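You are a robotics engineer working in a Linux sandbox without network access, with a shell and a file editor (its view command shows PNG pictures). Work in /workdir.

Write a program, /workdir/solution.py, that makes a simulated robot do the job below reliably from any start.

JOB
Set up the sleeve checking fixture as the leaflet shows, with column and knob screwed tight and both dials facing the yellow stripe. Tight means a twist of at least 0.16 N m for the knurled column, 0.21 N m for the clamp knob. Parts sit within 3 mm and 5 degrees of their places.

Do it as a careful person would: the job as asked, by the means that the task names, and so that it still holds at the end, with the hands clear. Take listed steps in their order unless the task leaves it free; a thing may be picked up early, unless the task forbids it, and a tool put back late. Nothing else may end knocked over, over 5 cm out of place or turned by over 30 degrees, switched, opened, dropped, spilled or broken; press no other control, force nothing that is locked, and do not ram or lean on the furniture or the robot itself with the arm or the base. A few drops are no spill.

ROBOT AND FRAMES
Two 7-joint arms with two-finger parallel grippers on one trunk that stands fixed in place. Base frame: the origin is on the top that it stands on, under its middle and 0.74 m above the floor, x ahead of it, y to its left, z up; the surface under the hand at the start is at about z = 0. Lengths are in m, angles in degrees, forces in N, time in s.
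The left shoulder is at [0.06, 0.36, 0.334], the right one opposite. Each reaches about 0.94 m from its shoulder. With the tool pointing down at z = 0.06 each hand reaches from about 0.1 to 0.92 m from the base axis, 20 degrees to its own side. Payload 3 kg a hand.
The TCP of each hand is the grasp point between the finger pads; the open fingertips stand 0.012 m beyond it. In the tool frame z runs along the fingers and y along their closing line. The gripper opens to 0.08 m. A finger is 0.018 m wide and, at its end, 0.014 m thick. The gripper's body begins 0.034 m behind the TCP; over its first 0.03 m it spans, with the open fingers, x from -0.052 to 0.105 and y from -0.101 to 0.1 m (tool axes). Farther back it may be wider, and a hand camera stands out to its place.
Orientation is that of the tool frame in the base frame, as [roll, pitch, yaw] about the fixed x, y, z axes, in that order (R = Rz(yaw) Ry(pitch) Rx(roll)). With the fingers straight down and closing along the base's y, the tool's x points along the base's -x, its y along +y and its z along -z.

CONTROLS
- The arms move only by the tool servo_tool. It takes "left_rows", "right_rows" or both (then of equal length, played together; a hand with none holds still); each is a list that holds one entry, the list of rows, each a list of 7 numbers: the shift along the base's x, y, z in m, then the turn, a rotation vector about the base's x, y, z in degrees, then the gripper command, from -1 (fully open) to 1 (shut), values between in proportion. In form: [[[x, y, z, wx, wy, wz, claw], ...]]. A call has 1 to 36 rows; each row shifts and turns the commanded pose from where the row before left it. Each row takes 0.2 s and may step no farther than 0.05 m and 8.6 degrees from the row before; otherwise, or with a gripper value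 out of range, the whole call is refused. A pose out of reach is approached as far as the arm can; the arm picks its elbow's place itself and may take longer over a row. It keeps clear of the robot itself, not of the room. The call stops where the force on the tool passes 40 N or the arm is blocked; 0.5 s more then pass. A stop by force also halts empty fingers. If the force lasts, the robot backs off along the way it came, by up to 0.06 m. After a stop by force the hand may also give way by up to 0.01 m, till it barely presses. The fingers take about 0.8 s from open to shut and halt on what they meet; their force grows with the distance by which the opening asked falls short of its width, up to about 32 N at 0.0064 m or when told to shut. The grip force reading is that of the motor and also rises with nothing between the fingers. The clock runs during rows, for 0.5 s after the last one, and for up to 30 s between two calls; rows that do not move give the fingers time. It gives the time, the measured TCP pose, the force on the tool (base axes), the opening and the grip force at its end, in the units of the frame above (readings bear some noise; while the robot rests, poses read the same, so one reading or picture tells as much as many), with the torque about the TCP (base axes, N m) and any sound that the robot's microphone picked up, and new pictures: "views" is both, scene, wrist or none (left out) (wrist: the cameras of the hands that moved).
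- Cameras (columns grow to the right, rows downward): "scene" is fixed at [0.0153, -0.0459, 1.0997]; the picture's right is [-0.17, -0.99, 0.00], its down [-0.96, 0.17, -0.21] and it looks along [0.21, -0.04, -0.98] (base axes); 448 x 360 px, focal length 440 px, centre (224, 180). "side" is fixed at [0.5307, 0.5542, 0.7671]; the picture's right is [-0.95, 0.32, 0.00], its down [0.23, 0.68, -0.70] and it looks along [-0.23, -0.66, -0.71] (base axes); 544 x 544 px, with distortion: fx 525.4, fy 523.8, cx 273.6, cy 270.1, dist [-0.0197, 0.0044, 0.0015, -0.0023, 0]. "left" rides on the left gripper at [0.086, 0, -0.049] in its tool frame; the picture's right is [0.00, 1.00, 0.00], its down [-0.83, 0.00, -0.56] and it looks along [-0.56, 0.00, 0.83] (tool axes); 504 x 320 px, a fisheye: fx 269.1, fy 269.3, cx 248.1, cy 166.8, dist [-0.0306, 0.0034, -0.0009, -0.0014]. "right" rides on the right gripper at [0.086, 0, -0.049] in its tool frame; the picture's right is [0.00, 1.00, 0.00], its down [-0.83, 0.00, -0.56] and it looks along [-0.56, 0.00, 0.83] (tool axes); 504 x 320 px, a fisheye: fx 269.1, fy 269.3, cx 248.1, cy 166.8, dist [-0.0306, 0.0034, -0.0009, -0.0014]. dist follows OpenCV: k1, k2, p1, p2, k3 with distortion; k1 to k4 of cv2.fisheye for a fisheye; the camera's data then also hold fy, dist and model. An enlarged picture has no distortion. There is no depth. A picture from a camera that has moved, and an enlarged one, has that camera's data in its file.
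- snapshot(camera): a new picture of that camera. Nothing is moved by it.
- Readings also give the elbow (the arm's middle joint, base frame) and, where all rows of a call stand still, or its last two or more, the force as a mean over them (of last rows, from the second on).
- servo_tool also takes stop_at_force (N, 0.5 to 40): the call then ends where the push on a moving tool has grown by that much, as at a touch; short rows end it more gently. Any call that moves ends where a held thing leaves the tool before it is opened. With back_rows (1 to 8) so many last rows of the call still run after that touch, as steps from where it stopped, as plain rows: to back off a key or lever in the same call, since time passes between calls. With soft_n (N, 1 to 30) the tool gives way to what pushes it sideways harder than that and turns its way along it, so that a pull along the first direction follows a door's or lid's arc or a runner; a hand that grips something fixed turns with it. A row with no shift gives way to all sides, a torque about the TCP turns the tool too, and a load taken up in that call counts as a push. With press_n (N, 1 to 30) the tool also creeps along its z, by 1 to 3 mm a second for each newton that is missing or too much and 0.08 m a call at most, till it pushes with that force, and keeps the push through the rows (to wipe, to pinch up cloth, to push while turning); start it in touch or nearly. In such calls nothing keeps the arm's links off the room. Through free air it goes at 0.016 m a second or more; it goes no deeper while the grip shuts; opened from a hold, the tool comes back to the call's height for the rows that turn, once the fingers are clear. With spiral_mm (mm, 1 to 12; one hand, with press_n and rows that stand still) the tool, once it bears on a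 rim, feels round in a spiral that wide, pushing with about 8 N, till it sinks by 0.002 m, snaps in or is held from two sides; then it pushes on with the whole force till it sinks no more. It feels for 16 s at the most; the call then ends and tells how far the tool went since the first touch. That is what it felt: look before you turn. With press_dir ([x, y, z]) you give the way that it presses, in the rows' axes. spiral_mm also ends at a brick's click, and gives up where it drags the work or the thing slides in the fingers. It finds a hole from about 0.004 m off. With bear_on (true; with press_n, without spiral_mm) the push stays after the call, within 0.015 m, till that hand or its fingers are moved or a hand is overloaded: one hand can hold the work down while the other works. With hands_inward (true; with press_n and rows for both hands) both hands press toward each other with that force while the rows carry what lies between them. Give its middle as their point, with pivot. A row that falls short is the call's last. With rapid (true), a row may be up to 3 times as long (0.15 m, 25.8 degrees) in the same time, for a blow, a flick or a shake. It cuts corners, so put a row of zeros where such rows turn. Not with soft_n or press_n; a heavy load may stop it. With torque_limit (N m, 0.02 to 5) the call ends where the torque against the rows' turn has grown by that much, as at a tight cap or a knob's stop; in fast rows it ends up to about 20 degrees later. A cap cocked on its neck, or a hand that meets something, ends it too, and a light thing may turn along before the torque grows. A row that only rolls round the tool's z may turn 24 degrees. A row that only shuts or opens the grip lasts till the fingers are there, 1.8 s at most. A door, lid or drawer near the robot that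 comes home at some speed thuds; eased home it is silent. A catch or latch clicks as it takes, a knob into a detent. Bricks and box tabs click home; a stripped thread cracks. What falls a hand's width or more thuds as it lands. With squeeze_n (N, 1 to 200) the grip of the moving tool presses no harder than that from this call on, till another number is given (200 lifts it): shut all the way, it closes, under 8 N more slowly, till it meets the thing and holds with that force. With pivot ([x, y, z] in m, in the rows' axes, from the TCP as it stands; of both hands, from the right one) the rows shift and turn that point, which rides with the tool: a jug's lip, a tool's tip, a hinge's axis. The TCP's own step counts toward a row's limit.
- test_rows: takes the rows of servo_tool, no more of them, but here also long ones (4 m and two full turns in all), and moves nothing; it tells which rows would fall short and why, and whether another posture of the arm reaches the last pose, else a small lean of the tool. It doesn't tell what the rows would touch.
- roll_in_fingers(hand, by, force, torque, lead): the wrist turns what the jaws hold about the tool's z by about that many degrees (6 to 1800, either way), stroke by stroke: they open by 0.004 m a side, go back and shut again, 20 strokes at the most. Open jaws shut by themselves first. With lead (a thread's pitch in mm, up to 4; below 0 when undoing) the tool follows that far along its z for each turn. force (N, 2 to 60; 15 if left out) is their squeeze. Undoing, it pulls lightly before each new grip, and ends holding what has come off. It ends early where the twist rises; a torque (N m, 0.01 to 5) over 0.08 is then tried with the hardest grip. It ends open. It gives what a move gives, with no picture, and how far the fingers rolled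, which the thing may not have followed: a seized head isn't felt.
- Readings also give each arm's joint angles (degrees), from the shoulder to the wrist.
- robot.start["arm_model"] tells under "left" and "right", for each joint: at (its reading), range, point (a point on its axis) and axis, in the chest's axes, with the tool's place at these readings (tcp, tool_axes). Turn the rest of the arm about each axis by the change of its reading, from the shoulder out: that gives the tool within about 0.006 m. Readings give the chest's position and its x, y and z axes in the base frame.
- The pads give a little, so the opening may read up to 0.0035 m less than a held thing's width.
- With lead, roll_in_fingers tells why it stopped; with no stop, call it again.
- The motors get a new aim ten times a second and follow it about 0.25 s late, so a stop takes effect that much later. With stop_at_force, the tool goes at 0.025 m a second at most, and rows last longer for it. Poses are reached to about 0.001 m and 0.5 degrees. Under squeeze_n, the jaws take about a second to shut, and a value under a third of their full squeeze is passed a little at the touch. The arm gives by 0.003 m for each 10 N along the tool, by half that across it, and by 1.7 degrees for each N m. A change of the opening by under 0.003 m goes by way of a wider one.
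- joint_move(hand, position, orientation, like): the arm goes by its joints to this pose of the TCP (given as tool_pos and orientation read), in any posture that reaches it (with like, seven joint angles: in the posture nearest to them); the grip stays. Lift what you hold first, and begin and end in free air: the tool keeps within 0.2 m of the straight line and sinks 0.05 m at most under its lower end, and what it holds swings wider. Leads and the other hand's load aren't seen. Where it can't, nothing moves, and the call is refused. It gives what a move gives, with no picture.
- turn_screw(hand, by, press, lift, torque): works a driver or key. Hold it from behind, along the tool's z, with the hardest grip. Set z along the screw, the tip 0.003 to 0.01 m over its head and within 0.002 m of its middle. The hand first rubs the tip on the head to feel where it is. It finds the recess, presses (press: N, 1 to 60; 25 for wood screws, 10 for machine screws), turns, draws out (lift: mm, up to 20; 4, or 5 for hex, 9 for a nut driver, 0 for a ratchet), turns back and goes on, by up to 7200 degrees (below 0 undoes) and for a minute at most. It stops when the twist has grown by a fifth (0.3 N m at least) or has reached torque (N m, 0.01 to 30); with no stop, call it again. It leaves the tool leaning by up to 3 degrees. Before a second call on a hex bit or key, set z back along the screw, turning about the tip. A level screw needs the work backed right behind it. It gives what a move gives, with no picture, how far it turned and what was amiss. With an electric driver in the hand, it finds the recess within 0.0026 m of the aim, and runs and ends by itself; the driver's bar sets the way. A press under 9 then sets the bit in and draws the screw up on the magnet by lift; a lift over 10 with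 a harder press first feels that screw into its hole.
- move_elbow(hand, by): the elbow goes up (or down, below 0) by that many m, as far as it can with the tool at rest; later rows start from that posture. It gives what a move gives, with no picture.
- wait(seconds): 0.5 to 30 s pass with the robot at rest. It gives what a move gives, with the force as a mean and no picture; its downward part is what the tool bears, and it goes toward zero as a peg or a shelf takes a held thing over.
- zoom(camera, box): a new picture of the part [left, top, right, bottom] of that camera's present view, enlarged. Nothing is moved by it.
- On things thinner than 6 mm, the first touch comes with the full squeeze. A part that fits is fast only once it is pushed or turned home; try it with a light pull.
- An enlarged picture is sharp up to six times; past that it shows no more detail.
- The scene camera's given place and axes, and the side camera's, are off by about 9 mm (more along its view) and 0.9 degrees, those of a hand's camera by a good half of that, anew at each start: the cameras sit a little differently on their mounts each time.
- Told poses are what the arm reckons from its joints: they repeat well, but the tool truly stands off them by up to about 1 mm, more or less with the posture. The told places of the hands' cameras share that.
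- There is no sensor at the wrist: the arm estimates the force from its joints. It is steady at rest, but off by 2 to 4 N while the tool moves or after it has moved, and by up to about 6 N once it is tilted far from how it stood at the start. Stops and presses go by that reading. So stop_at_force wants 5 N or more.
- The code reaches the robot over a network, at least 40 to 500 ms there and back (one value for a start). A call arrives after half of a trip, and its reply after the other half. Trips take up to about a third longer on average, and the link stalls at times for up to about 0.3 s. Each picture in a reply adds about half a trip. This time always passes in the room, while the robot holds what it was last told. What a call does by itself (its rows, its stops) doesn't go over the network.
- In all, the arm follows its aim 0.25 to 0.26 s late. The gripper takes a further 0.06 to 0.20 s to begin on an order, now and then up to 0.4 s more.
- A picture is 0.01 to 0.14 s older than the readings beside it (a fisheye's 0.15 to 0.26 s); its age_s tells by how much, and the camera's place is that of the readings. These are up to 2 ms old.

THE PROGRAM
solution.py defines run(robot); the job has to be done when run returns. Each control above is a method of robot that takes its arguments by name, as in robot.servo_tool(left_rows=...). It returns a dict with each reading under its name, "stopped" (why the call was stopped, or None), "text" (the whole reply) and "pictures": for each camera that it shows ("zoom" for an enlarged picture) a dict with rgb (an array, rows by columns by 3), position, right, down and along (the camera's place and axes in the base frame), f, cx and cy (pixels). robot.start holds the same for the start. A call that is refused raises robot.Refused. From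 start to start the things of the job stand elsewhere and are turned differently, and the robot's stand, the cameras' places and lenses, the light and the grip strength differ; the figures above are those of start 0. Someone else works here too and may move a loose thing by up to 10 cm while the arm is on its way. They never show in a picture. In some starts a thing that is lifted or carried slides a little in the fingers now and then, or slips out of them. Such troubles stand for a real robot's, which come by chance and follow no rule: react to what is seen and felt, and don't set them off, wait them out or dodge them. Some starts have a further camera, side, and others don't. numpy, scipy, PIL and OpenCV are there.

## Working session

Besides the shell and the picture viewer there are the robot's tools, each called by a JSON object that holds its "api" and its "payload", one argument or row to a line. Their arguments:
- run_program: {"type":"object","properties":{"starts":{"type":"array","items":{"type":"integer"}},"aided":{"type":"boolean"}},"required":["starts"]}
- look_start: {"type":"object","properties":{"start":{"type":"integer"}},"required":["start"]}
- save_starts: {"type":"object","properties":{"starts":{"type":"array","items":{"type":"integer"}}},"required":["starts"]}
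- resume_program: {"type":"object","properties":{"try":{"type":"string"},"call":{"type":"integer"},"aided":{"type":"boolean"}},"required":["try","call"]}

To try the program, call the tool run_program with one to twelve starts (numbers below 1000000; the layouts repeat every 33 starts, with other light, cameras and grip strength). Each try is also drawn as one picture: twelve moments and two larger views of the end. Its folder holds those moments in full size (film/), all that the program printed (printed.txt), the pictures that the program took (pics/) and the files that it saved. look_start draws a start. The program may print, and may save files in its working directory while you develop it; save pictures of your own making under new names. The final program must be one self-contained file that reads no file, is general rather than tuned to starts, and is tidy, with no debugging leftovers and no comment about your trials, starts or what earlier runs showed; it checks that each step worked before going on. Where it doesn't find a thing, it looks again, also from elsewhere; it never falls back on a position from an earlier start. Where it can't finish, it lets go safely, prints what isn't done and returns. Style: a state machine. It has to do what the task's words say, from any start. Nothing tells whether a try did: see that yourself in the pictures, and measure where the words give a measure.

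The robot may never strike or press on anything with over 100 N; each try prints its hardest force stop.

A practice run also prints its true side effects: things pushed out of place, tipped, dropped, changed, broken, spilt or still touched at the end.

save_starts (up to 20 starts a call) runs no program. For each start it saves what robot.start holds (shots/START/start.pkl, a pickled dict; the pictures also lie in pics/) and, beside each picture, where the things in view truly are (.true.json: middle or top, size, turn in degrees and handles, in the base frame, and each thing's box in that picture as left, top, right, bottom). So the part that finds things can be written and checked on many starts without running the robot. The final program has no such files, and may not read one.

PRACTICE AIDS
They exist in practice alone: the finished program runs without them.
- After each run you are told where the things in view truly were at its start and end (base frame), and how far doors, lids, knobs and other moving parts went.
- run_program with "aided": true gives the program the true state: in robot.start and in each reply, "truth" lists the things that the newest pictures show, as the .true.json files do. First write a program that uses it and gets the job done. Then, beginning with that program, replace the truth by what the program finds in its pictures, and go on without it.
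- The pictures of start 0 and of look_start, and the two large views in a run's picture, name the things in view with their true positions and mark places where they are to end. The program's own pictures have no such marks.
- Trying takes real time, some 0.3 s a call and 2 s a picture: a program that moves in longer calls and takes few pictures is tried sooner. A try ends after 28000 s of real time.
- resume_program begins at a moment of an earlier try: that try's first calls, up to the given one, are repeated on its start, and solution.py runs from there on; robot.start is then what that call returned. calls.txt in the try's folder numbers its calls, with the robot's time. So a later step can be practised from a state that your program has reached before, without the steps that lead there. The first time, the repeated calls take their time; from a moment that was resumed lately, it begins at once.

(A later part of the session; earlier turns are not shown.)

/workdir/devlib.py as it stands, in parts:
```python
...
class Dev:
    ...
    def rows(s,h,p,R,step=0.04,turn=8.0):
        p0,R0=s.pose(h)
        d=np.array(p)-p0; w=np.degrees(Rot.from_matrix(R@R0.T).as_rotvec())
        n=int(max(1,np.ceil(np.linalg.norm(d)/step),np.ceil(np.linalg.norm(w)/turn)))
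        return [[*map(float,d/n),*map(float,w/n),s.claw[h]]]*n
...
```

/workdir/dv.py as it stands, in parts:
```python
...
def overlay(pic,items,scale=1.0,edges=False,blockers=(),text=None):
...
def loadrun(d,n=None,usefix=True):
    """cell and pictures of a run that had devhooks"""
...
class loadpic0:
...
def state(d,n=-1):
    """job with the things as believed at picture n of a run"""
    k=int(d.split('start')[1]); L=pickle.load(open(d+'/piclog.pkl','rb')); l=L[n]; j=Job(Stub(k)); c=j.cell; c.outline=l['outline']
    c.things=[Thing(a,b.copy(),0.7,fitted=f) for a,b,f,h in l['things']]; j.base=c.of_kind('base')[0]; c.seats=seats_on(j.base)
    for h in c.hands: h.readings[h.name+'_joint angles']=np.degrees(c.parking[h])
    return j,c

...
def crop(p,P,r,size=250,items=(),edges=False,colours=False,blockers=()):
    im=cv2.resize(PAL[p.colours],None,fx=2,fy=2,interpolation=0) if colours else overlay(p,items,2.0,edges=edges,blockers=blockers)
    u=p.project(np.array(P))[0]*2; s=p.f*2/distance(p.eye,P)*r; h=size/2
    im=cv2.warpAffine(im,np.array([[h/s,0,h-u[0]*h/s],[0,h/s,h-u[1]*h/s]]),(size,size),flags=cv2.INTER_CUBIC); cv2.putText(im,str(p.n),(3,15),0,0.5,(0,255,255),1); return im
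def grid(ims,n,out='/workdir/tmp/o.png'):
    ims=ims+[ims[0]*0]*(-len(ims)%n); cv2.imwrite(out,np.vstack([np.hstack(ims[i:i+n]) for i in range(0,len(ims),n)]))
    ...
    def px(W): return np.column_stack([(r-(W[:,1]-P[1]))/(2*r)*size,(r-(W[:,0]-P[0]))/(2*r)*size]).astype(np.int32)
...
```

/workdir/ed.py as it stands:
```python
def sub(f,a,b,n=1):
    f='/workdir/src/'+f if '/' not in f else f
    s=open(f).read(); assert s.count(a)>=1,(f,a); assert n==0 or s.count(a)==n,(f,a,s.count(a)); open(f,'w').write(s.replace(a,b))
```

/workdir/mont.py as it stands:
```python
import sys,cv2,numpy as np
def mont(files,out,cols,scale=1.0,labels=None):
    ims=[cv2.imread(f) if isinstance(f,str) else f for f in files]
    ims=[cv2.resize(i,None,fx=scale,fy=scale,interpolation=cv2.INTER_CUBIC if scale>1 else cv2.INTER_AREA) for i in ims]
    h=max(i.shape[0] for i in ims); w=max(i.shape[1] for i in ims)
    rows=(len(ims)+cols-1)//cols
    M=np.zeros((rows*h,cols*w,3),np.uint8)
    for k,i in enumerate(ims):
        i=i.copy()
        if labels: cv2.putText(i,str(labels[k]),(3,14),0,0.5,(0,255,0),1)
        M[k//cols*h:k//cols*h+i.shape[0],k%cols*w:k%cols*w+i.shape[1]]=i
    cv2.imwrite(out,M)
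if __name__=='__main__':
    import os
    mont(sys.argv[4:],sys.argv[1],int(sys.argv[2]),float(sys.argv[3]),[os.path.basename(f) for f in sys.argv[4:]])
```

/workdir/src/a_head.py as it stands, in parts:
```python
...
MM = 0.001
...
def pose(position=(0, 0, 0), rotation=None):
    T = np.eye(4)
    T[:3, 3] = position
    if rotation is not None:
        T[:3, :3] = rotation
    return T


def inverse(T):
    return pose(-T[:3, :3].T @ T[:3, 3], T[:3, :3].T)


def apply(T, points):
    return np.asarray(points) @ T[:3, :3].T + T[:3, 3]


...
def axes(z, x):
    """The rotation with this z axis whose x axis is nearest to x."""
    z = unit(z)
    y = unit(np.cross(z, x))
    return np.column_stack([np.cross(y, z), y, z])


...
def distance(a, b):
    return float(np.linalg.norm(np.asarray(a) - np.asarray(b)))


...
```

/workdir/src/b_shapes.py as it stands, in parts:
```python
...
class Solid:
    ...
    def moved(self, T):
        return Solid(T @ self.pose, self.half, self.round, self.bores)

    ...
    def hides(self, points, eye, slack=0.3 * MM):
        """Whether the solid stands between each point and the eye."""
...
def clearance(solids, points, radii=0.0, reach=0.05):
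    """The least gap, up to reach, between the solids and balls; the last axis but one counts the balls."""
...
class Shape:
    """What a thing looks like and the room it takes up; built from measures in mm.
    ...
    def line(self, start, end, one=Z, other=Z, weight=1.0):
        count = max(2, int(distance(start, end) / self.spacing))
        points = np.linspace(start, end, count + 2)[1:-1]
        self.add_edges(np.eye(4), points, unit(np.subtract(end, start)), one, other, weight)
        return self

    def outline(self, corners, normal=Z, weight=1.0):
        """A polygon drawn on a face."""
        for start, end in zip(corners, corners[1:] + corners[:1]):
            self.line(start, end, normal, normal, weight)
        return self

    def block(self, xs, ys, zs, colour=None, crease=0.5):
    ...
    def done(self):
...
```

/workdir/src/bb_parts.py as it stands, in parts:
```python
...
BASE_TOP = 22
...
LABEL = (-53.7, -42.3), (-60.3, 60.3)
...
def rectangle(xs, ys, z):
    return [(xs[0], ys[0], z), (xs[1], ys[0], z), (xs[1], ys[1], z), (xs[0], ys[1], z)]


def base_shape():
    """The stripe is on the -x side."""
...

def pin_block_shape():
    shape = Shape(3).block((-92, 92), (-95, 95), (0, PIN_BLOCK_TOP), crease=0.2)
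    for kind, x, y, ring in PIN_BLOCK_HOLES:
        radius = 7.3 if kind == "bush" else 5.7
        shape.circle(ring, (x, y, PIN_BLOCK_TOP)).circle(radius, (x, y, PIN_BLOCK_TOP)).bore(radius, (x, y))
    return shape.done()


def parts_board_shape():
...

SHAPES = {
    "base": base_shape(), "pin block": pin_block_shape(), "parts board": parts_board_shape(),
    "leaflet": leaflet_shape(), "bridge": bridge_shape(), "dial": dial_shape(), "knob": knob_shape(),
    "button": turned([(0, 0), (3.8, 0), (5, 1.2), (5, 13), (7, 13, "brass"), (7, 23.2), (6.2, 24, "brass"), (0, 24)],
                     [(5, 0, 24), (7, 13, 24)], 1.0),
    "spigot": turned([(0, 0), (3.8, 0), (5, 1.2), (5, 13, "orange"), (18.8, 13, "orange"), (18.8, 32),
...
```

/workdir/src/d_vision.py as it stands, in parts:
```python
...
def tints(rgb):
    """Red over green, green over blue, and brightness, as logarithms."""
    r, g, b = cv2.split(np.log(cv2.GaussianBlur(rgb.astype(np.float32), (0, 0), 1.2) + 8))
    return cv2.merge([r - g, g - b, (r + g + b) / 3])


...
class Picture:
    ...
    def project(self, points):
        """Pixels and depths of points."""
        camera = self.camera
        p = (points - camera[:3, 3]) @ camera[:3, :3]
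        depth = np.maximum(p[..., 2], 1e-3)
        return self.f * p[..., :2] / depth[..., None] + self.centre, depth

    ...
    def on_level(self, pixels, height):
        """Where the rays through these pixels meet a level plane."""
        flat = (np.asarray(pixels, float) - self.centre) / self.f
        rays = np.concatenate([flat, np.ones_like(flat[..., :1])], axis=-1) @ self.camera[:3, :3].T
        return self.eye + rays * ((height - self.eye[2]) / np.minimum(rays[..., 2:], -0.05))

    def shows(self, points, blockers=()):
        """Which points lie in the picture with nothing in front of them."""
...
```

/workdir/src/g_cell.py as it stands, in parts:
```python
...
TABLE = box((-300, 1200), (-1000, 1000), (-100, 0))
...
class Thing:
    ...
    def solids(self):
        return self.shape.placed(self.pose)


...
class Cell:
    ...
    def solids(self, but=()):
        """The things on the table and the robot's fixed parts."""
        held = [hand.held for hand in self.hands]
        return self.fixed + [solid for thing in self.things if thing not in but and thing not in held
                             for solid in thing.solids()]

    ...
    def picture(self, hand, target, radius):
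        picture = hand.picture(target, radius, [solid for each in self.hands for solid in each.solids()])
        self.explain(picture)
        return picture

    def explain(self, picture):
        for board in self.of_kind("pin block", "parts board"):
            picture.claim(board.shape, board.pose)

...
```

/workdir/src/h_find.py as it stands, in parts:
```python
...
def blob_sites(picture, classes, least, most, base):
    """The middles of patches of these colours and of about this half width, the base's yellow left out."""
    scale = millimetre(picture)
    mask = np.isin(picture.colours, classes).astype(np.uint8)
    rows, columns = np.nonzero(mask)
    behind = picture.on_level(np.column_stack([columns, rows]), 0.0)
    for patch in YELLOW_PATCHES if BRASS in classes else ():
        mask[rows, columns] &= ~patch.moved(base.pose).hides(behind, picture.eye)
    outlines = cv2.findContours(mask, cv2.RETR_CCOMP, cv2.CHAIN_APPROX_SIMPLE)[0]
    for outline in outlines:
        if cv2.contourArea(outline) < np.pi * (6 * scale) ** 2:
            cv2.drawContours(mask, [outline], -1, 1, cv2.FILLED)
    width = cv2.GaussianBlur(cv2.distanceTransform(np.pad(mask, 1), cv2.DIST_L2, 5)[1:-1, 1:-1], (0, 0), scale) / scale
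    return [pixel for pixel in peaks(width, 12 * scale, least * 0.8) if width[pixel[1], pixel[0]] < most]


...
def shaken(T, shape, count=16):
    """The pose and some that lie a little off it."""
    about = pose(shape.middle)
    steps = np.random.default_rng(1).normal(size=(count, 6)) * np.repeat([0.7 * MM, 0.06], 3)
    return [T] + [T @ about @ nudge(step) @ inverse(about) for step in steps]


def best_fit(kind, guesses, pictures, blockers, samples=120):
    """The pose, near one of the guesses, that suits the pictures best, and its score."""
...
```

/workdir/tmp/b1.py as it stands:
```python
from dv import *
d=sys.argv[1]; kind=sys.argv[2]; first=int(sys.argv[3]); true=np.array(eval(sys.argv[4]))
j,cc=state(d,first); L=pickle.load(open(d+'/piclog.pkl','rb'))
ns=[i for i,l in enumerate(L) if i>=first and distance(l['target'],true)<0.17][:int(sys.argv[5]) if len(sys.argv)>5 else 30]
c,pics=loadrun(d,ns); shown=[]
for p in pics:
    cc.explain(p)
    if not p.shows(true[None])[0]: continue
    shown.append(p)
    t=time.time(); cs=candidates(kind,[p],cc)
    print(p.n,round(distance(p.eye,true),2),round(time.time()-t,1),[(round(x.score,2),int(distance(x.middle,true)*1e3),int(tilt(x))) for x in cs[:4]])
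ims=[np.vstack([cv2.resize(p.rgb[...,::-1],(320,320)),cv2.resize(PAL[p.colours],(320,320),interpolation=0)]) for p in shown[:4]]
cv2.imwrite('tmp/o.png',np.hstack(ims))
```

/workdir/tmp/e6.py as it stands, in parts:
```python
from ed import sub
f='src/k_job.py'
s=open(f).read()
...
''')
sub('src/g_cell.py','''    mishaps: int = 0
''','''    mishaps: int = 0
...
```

```bash
cd /workdir && export PYTHONPATH=.:$PYTHONPATH OMP_NUM_THREADS=1 OPENBLAS_NUM_THREADS=1 && cat > tmp/e1.py <<'E'
from dv import *
d='runs/048_start216'; ns=[163,164,165,187,189,180]
c,pics=loadrun(d,ns); j,cc=state(d,163); base=j.base
ims=[overlay(p,[(SHAPES['base'],base.pose)],1.4,edges=True) for p in pics]
print([p.size for p in pics])
grid([cv2.resize(i,(500,500)) for i in ims],3)
E
python3 tmp/e1.py
```

```text
[array([504, 504]), array([504, 504]), array([504, 504]), array([504, 504]), array([504, 504]), array([504, 504])]
```

View /workdir/tmp/o.png

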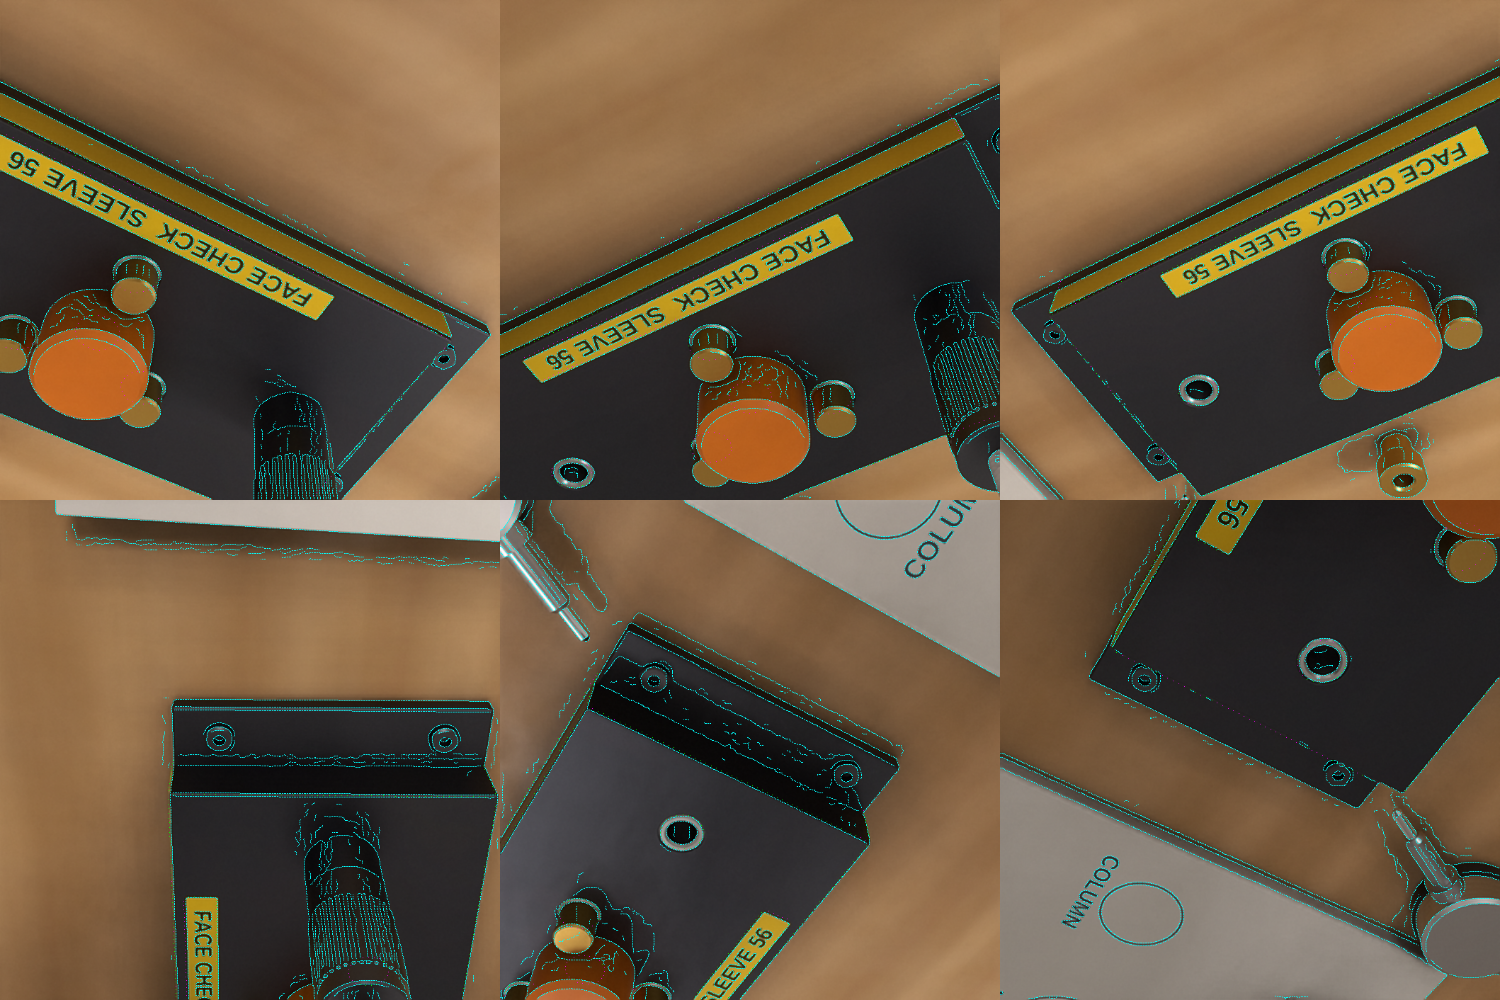

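```bash
cd /workdir && export PYTHONPATH=.:$PYTHONPATH OMP_NUM_THREADS=1 OPENBLAS_NUM_THREADS=1 && cat > tmp/e2.py <<'E'
from dv import *
d='runs/048_start216'; ns=[163,164,165,187,189]
c,pics=loadrun(d,ns); j,cc=state(d,163); base=j.base
def rect(p,o,u,v,us,vs,s=4):
    U,V=np.meshgrid(np.arange(*us,1/s),np.arange(*vs,1/s))
    P=apply(base.pose,MM*(np.array(o)+U[...,None]*u+V[...,None]*v)); px=p.project(P)[0].astype(np.float32)
    im=cv2.remap(p.rgb[...,::-1].copy(),px[...,0],px[...,1],cv2.INTER_CUBIC); im=np.clip(im*1.6,0,255).astype(np.uint8)[::-1].copy()
    for t in range(us[0],us[1],10): cv2.line(im,(int((t-us[0])*s),0),(int((t-us[0])*s),8+8*(t%50==0)),(0,255,0))
    for t in range(vs[0],vs[1],5): cv2.line(im,(0,int((vs[1]-t)*s)),(8+8*(t==0),int((vs[1]-t)*s)),(0,255,0))
    return im
ims=[rect(p,(-57.7,0,0),Y,Z,(-140,140),(-10,30),5) for p in pics[:3]]
a=np.vstack(ims)
b=np.hstack([rect(pics[3],(0,0,6),X,Y,(-70,70),(80,140),5),rect(pics[4],(0,0,6),X,Y,(-70,70),(-140,-80),5)])
cv2.imwrite('tmp/o.png',np.vstack([a,b]))
E
python3 tmp/e2.py
```

```text
(no output)
```

View /workdir/tmp/o.png

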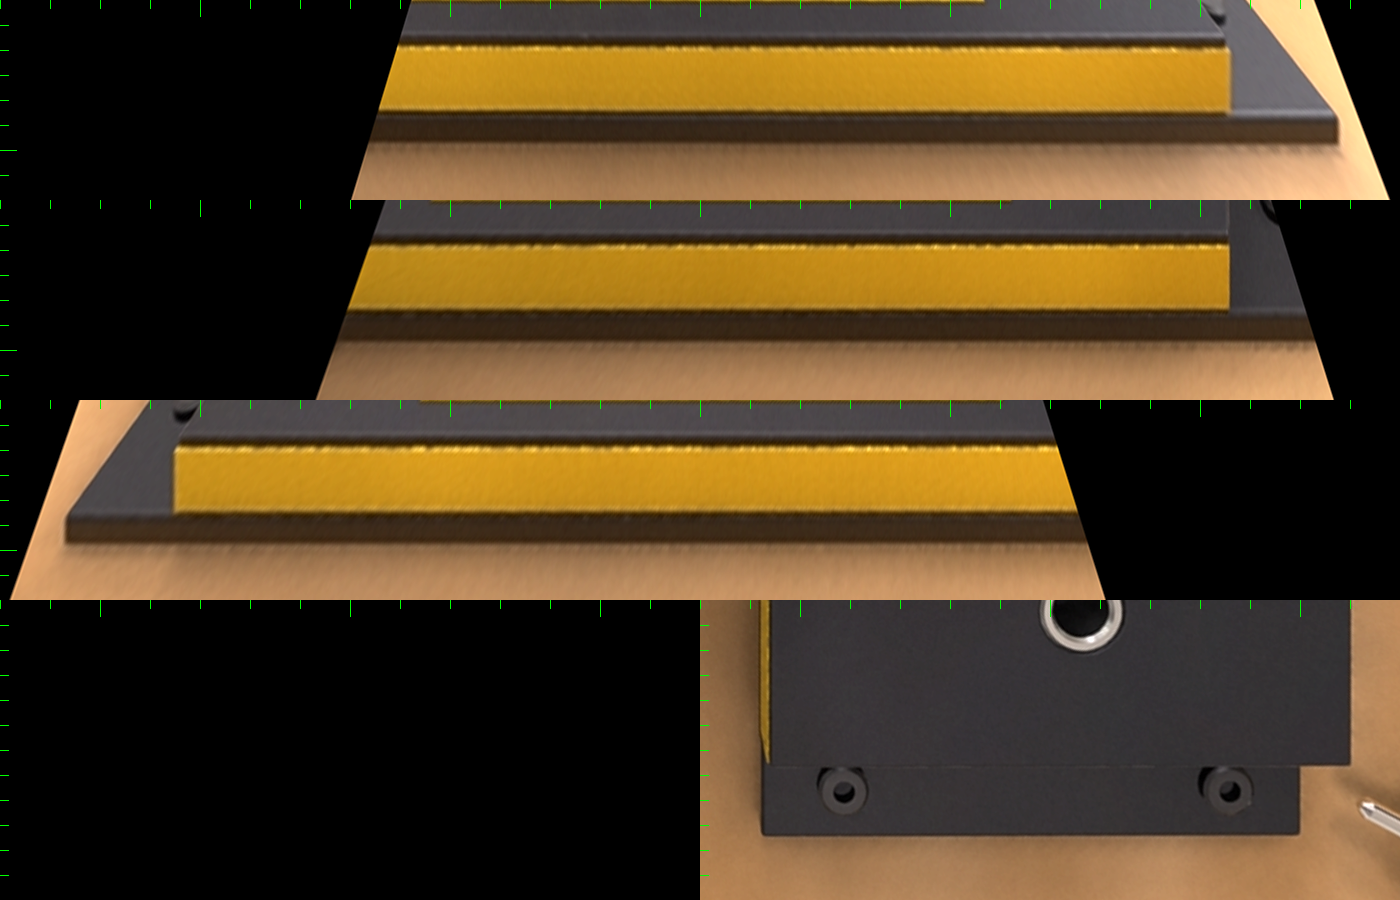

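```bash
cd /workdir && export PYTHONPATH=.:$PYTHONPATH OMP_NUM_THREADS=1 OPENBLAS_NUM_THREADS=1 && cat > tmp/e3.py <<'E'
from dv import *
d='runs/048_start218'; L=pickle.load(open(d+'/piclog.pkl','rb'))
j,cc=state(d,len(L)-1); base=j.base
lab=apply(base.pose,MM*np.array([-48,0,22]))
tr=[t for l in L[-60:] for t in (l['truth'] or []) if t['name']=='rest button' and distance(t['centre'],lab)<0.08 and t['tilt']>30]
print(tr[-1]); P=np.array(tr[-1]['centre']); print(apply(inverse(base.pose),P)*1e3)
ns=[i for i,l in enumerate(L) if i>len(L)-95 and distance(l['target'],P)<0.15]
c,pics=loadrun(d,ns); pics=[p for p in pics if p.shows(P[None])[0]]; print([p.n for p in pics])
ims=[crop(p,P,0.04,250) for p in pics[:6]]; ims+=[ims[0]*0]*(6-len(ims))
ims+=[crop(p,P,0.04,250,colours=True) for p in pics[:6]]
grid(ims,6)
E
python3 tmp/e3.py
```

```text
{'name': 'rest button', 'centre': [0.29, 0.023, 0.029], 'size': [0.014, 0.014, 0.024], 'yaw': -5.0, 'tilt': 90, 'foot_top_z': [0.02, 0.039]}
[-49.45286993 -46.83460963  28.99932448]
[172, 173, 178, 205, 206, 224, 225, 226]
```

View /workdir/tmp/o.png

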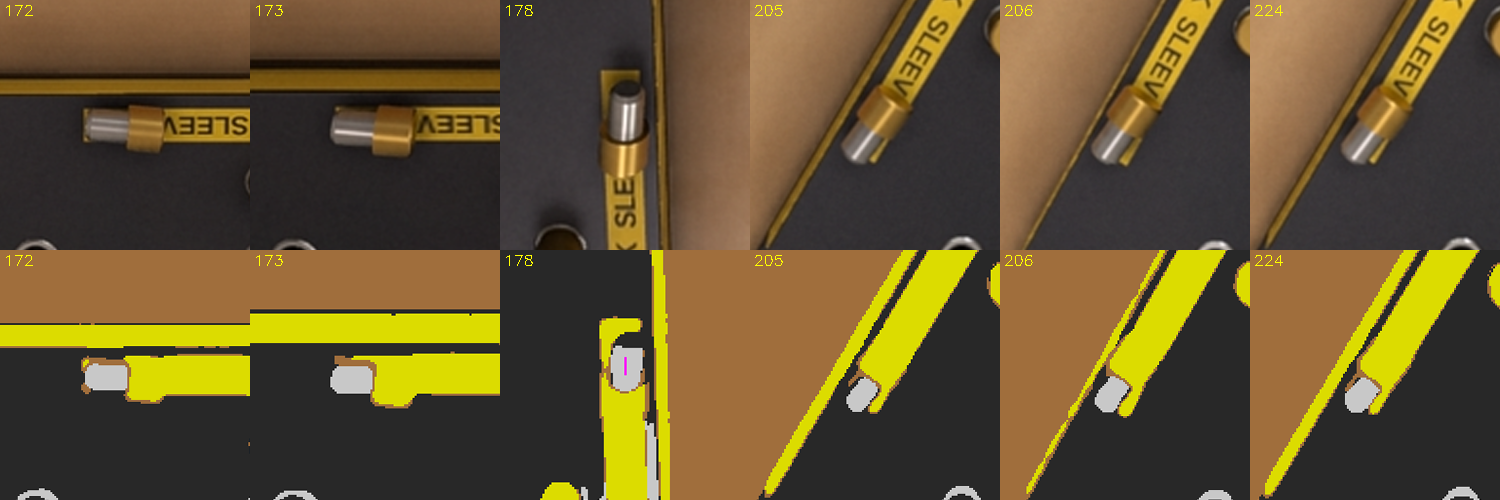

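```bash
cd /workdir && export PYTHONPATH=.:$PYTHONPATH OMP_NUM_THREADS=1 OPENBLAS_NUM_THREADS=1 && cat > tmp/ed1.py <<'E'
from ed import sub
H='src/h_find.py'; I='src/i_survey.py'; G='src/g_cell.py'; B='src/bb_parts.py'; K='src/k_job.py'
sub(H,'''    behind = picture.on_level(np.column_stack([columns, rows]), 0.0)
    for patch in YELLOW_PATCHES if BRASS in classes else ():
        mask[rows, columns] &= ~patch.moved(base.pose).hides(behind, picture.eye)
''','''    behind = picture.on_level(np.column_stack([columns, rows]), 0.0)
    for patch in YELLOW_PATCHES if BRASS in classes else ():
        over = patch.moved(base.pose).hides(behind, picture.eye)
        if over.any():
            redness = tints(picture.rgb)[rows[over], columns[over]] @ [1, -0.2, 0]
            mask[rows[over], columns[over]] = redness > np.percentile(redness, 30) + 0.08
''')
sub(B,'''def pin_block_shape():''','''def base_lines():
    """The long straight edges of the base's body, flange, stripe and label."""
    shape = Shape().block((-57.7, 50.3), (-105, 105), (0, BASE_TOP)).block((-57.7, 50.3), (-127, 127), (0, 6))
    for z in (7, 20):
        shape.line((-58, -105, z), (-58, 105, z), -X, -X)
    return shape.outline(rectangle(*LABEL, BASE_TOP)).done()


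def pin_block_shape():''')
sub(B,'''SHAPES = {
    "base": base_shape(), "pin block": pin_block_shape(), "parts board": parts_board_shape(),
''','''BASE_LINES = base_lines()
SHAPES = {
    "base": base_shape(), "pin block": pin_block_shape(), "parts board": parts_board_shape(),
''')
E
python3 tmp/ed1.py && python3 tmp/b1.py runs/048_start218 button 170 "[0.29,0.023,0.029]" 20
cat > tmp/e4.py <<'E'
from dv import *
d='runs/048_start216'; L=pickle.load(open(d+'/piclog.pkl','rb'))
tests=[([163,164],[0.283,0.0479,0.0265],Y),([165,166],[0.2842,0.0583,0.0262],Y),([187,189],[0.3376,-0.0462,0.0058],X),([234,235],[0.2832,0.0488,0.0283],Y),([265,266],[0.2851,0.0745,0.025],Y),([261,264],[0.3373,0.1861,-0.0015],X),([220,222],[0.3497,-0.047,0.0372],X)]
for ns,m,ax in tests:
    c,pics=loadrun(d,ns); j,cc=state(d,ns[0]); S=SHAPES['pillar']; out=[]
    for p in pics: cc.explain(p)
    for claim in (0,1):
        if claim:
            for p in pics: p.claim(BASE_LINES,j.base.pose)
        g=[T for s in (1,-1) for T in shaken(pose(m,axes(s*ax,Z))@pose(-S.middle),S,8)]
        T,s=best_fit('pillar',g,pics,cc.solids(),250)
        sk=apply(T,S.skin)
        out.append((round(s,2),apply(T,S.middle).round(3).tolist(),round(clearance([TABLE]+j.base.solids(),sk)*1e3,1)))
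    print(ns,out)
c,pics=loadrun(d,[163,164,165,187,189,180])
for p in pics: p.claim(BASE_LINES,j.base.pose)
grid([overlay(p,[],1.0,edges=True) for p in pics],3)
E
cp tmp/o.png tmp/o2.png; python3 tmp/e4.py
```

```text
172 0.37 0.1 [(np.float64(0.72), 92, 9), (np.float64(0.55), 6, 91)]
173 0.4 0.2 [(np.float64(0.7), 94, 7), (np.float64(0.62), 4, 93), (np.float64(0.61), 171, 34), (np.float64(0.44), 230, 15)]
178 0.44 0.1 []
179 0.35 0.2 [(np.float64(0.69), 94, 1), (np.float64(0.56), 0, 84), (np.float64(0.38), 291, 64), (np.float64(0.37), 287, 67)]
205 0.31 0.1 [(np.float64(0.74), 94, 7), (np.float64(0.56), 6, 91)]
206 0.31 0.2 [(np.float64(0.76), 94, 7), (np.float64(0.56), 1, 91), (np.float64(0.43), 261, 49)]
224 0.31 0.1 [(np.float64(0.75), 94, 6), (np.float64(0.58), 12, 10)]
225 0.37 0.2 [(np.float64(0.68), 95, 7), (np.float64(0.65), 2, 90), (np.float64(0.55), 164, 24), (np.float64(0.55), 234, 24)]
226 0.32 0.1 [(np.float64(0.55), 8, 86)]
227 0.33 0.1 [(np.float64(0.74), 94, 16), (np.float64(0.56), 11, 24)]
[163, 164] [(np.float64(0.52), [0.283, 0.048, 0.027], np.float64(-5.4)), (np.float64(0.18), [0.281, 0.049, 0.027], np.float64(-4.2))]
[165, 166] [(np.float64(0.51), [0.284, 0.059, 0.026], np.float64(-5.6)), (np.float64(0.22), [0.283, 0.059, 0.024], np.float64(-5.5))]
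[187, 189] [(np.float64(0.49), [0.338, -0.046, 0.006], np.float64(-4.2)), (np.float64(0.27), [0.338, -0.047, 0.007], np.float64(-2.9))]
[234, 235] [(np.float64(0.51), [0.284, 0.048, 0.027], np.float64(-5.0)), (np.float64(0.2), [0.281, 0.048, 0.027], np.float64(-3.1))]
[265, 266] [(np.float64(0.53), [0.286, 0.075, 0.023], np.float64(-7.1)), (np.float64(0.24), [0.282, 0.075, 0.026], np.float64(-4.8))]
[261, 264] [(np.float64(0.5), [0.337, 0.186, -0.002], np.float64(-12.2)), (np.float64(0.3), [0.337, 0.184, 0.003], np.float64(-8.9))]
[220, 222] [(np.float64(0.41), [0.349, -0.047, 0.039], np.float64(9.5)), (np.float64(0.11), [0.342, -0.051, 0.026], np.float64(4.7))]
```

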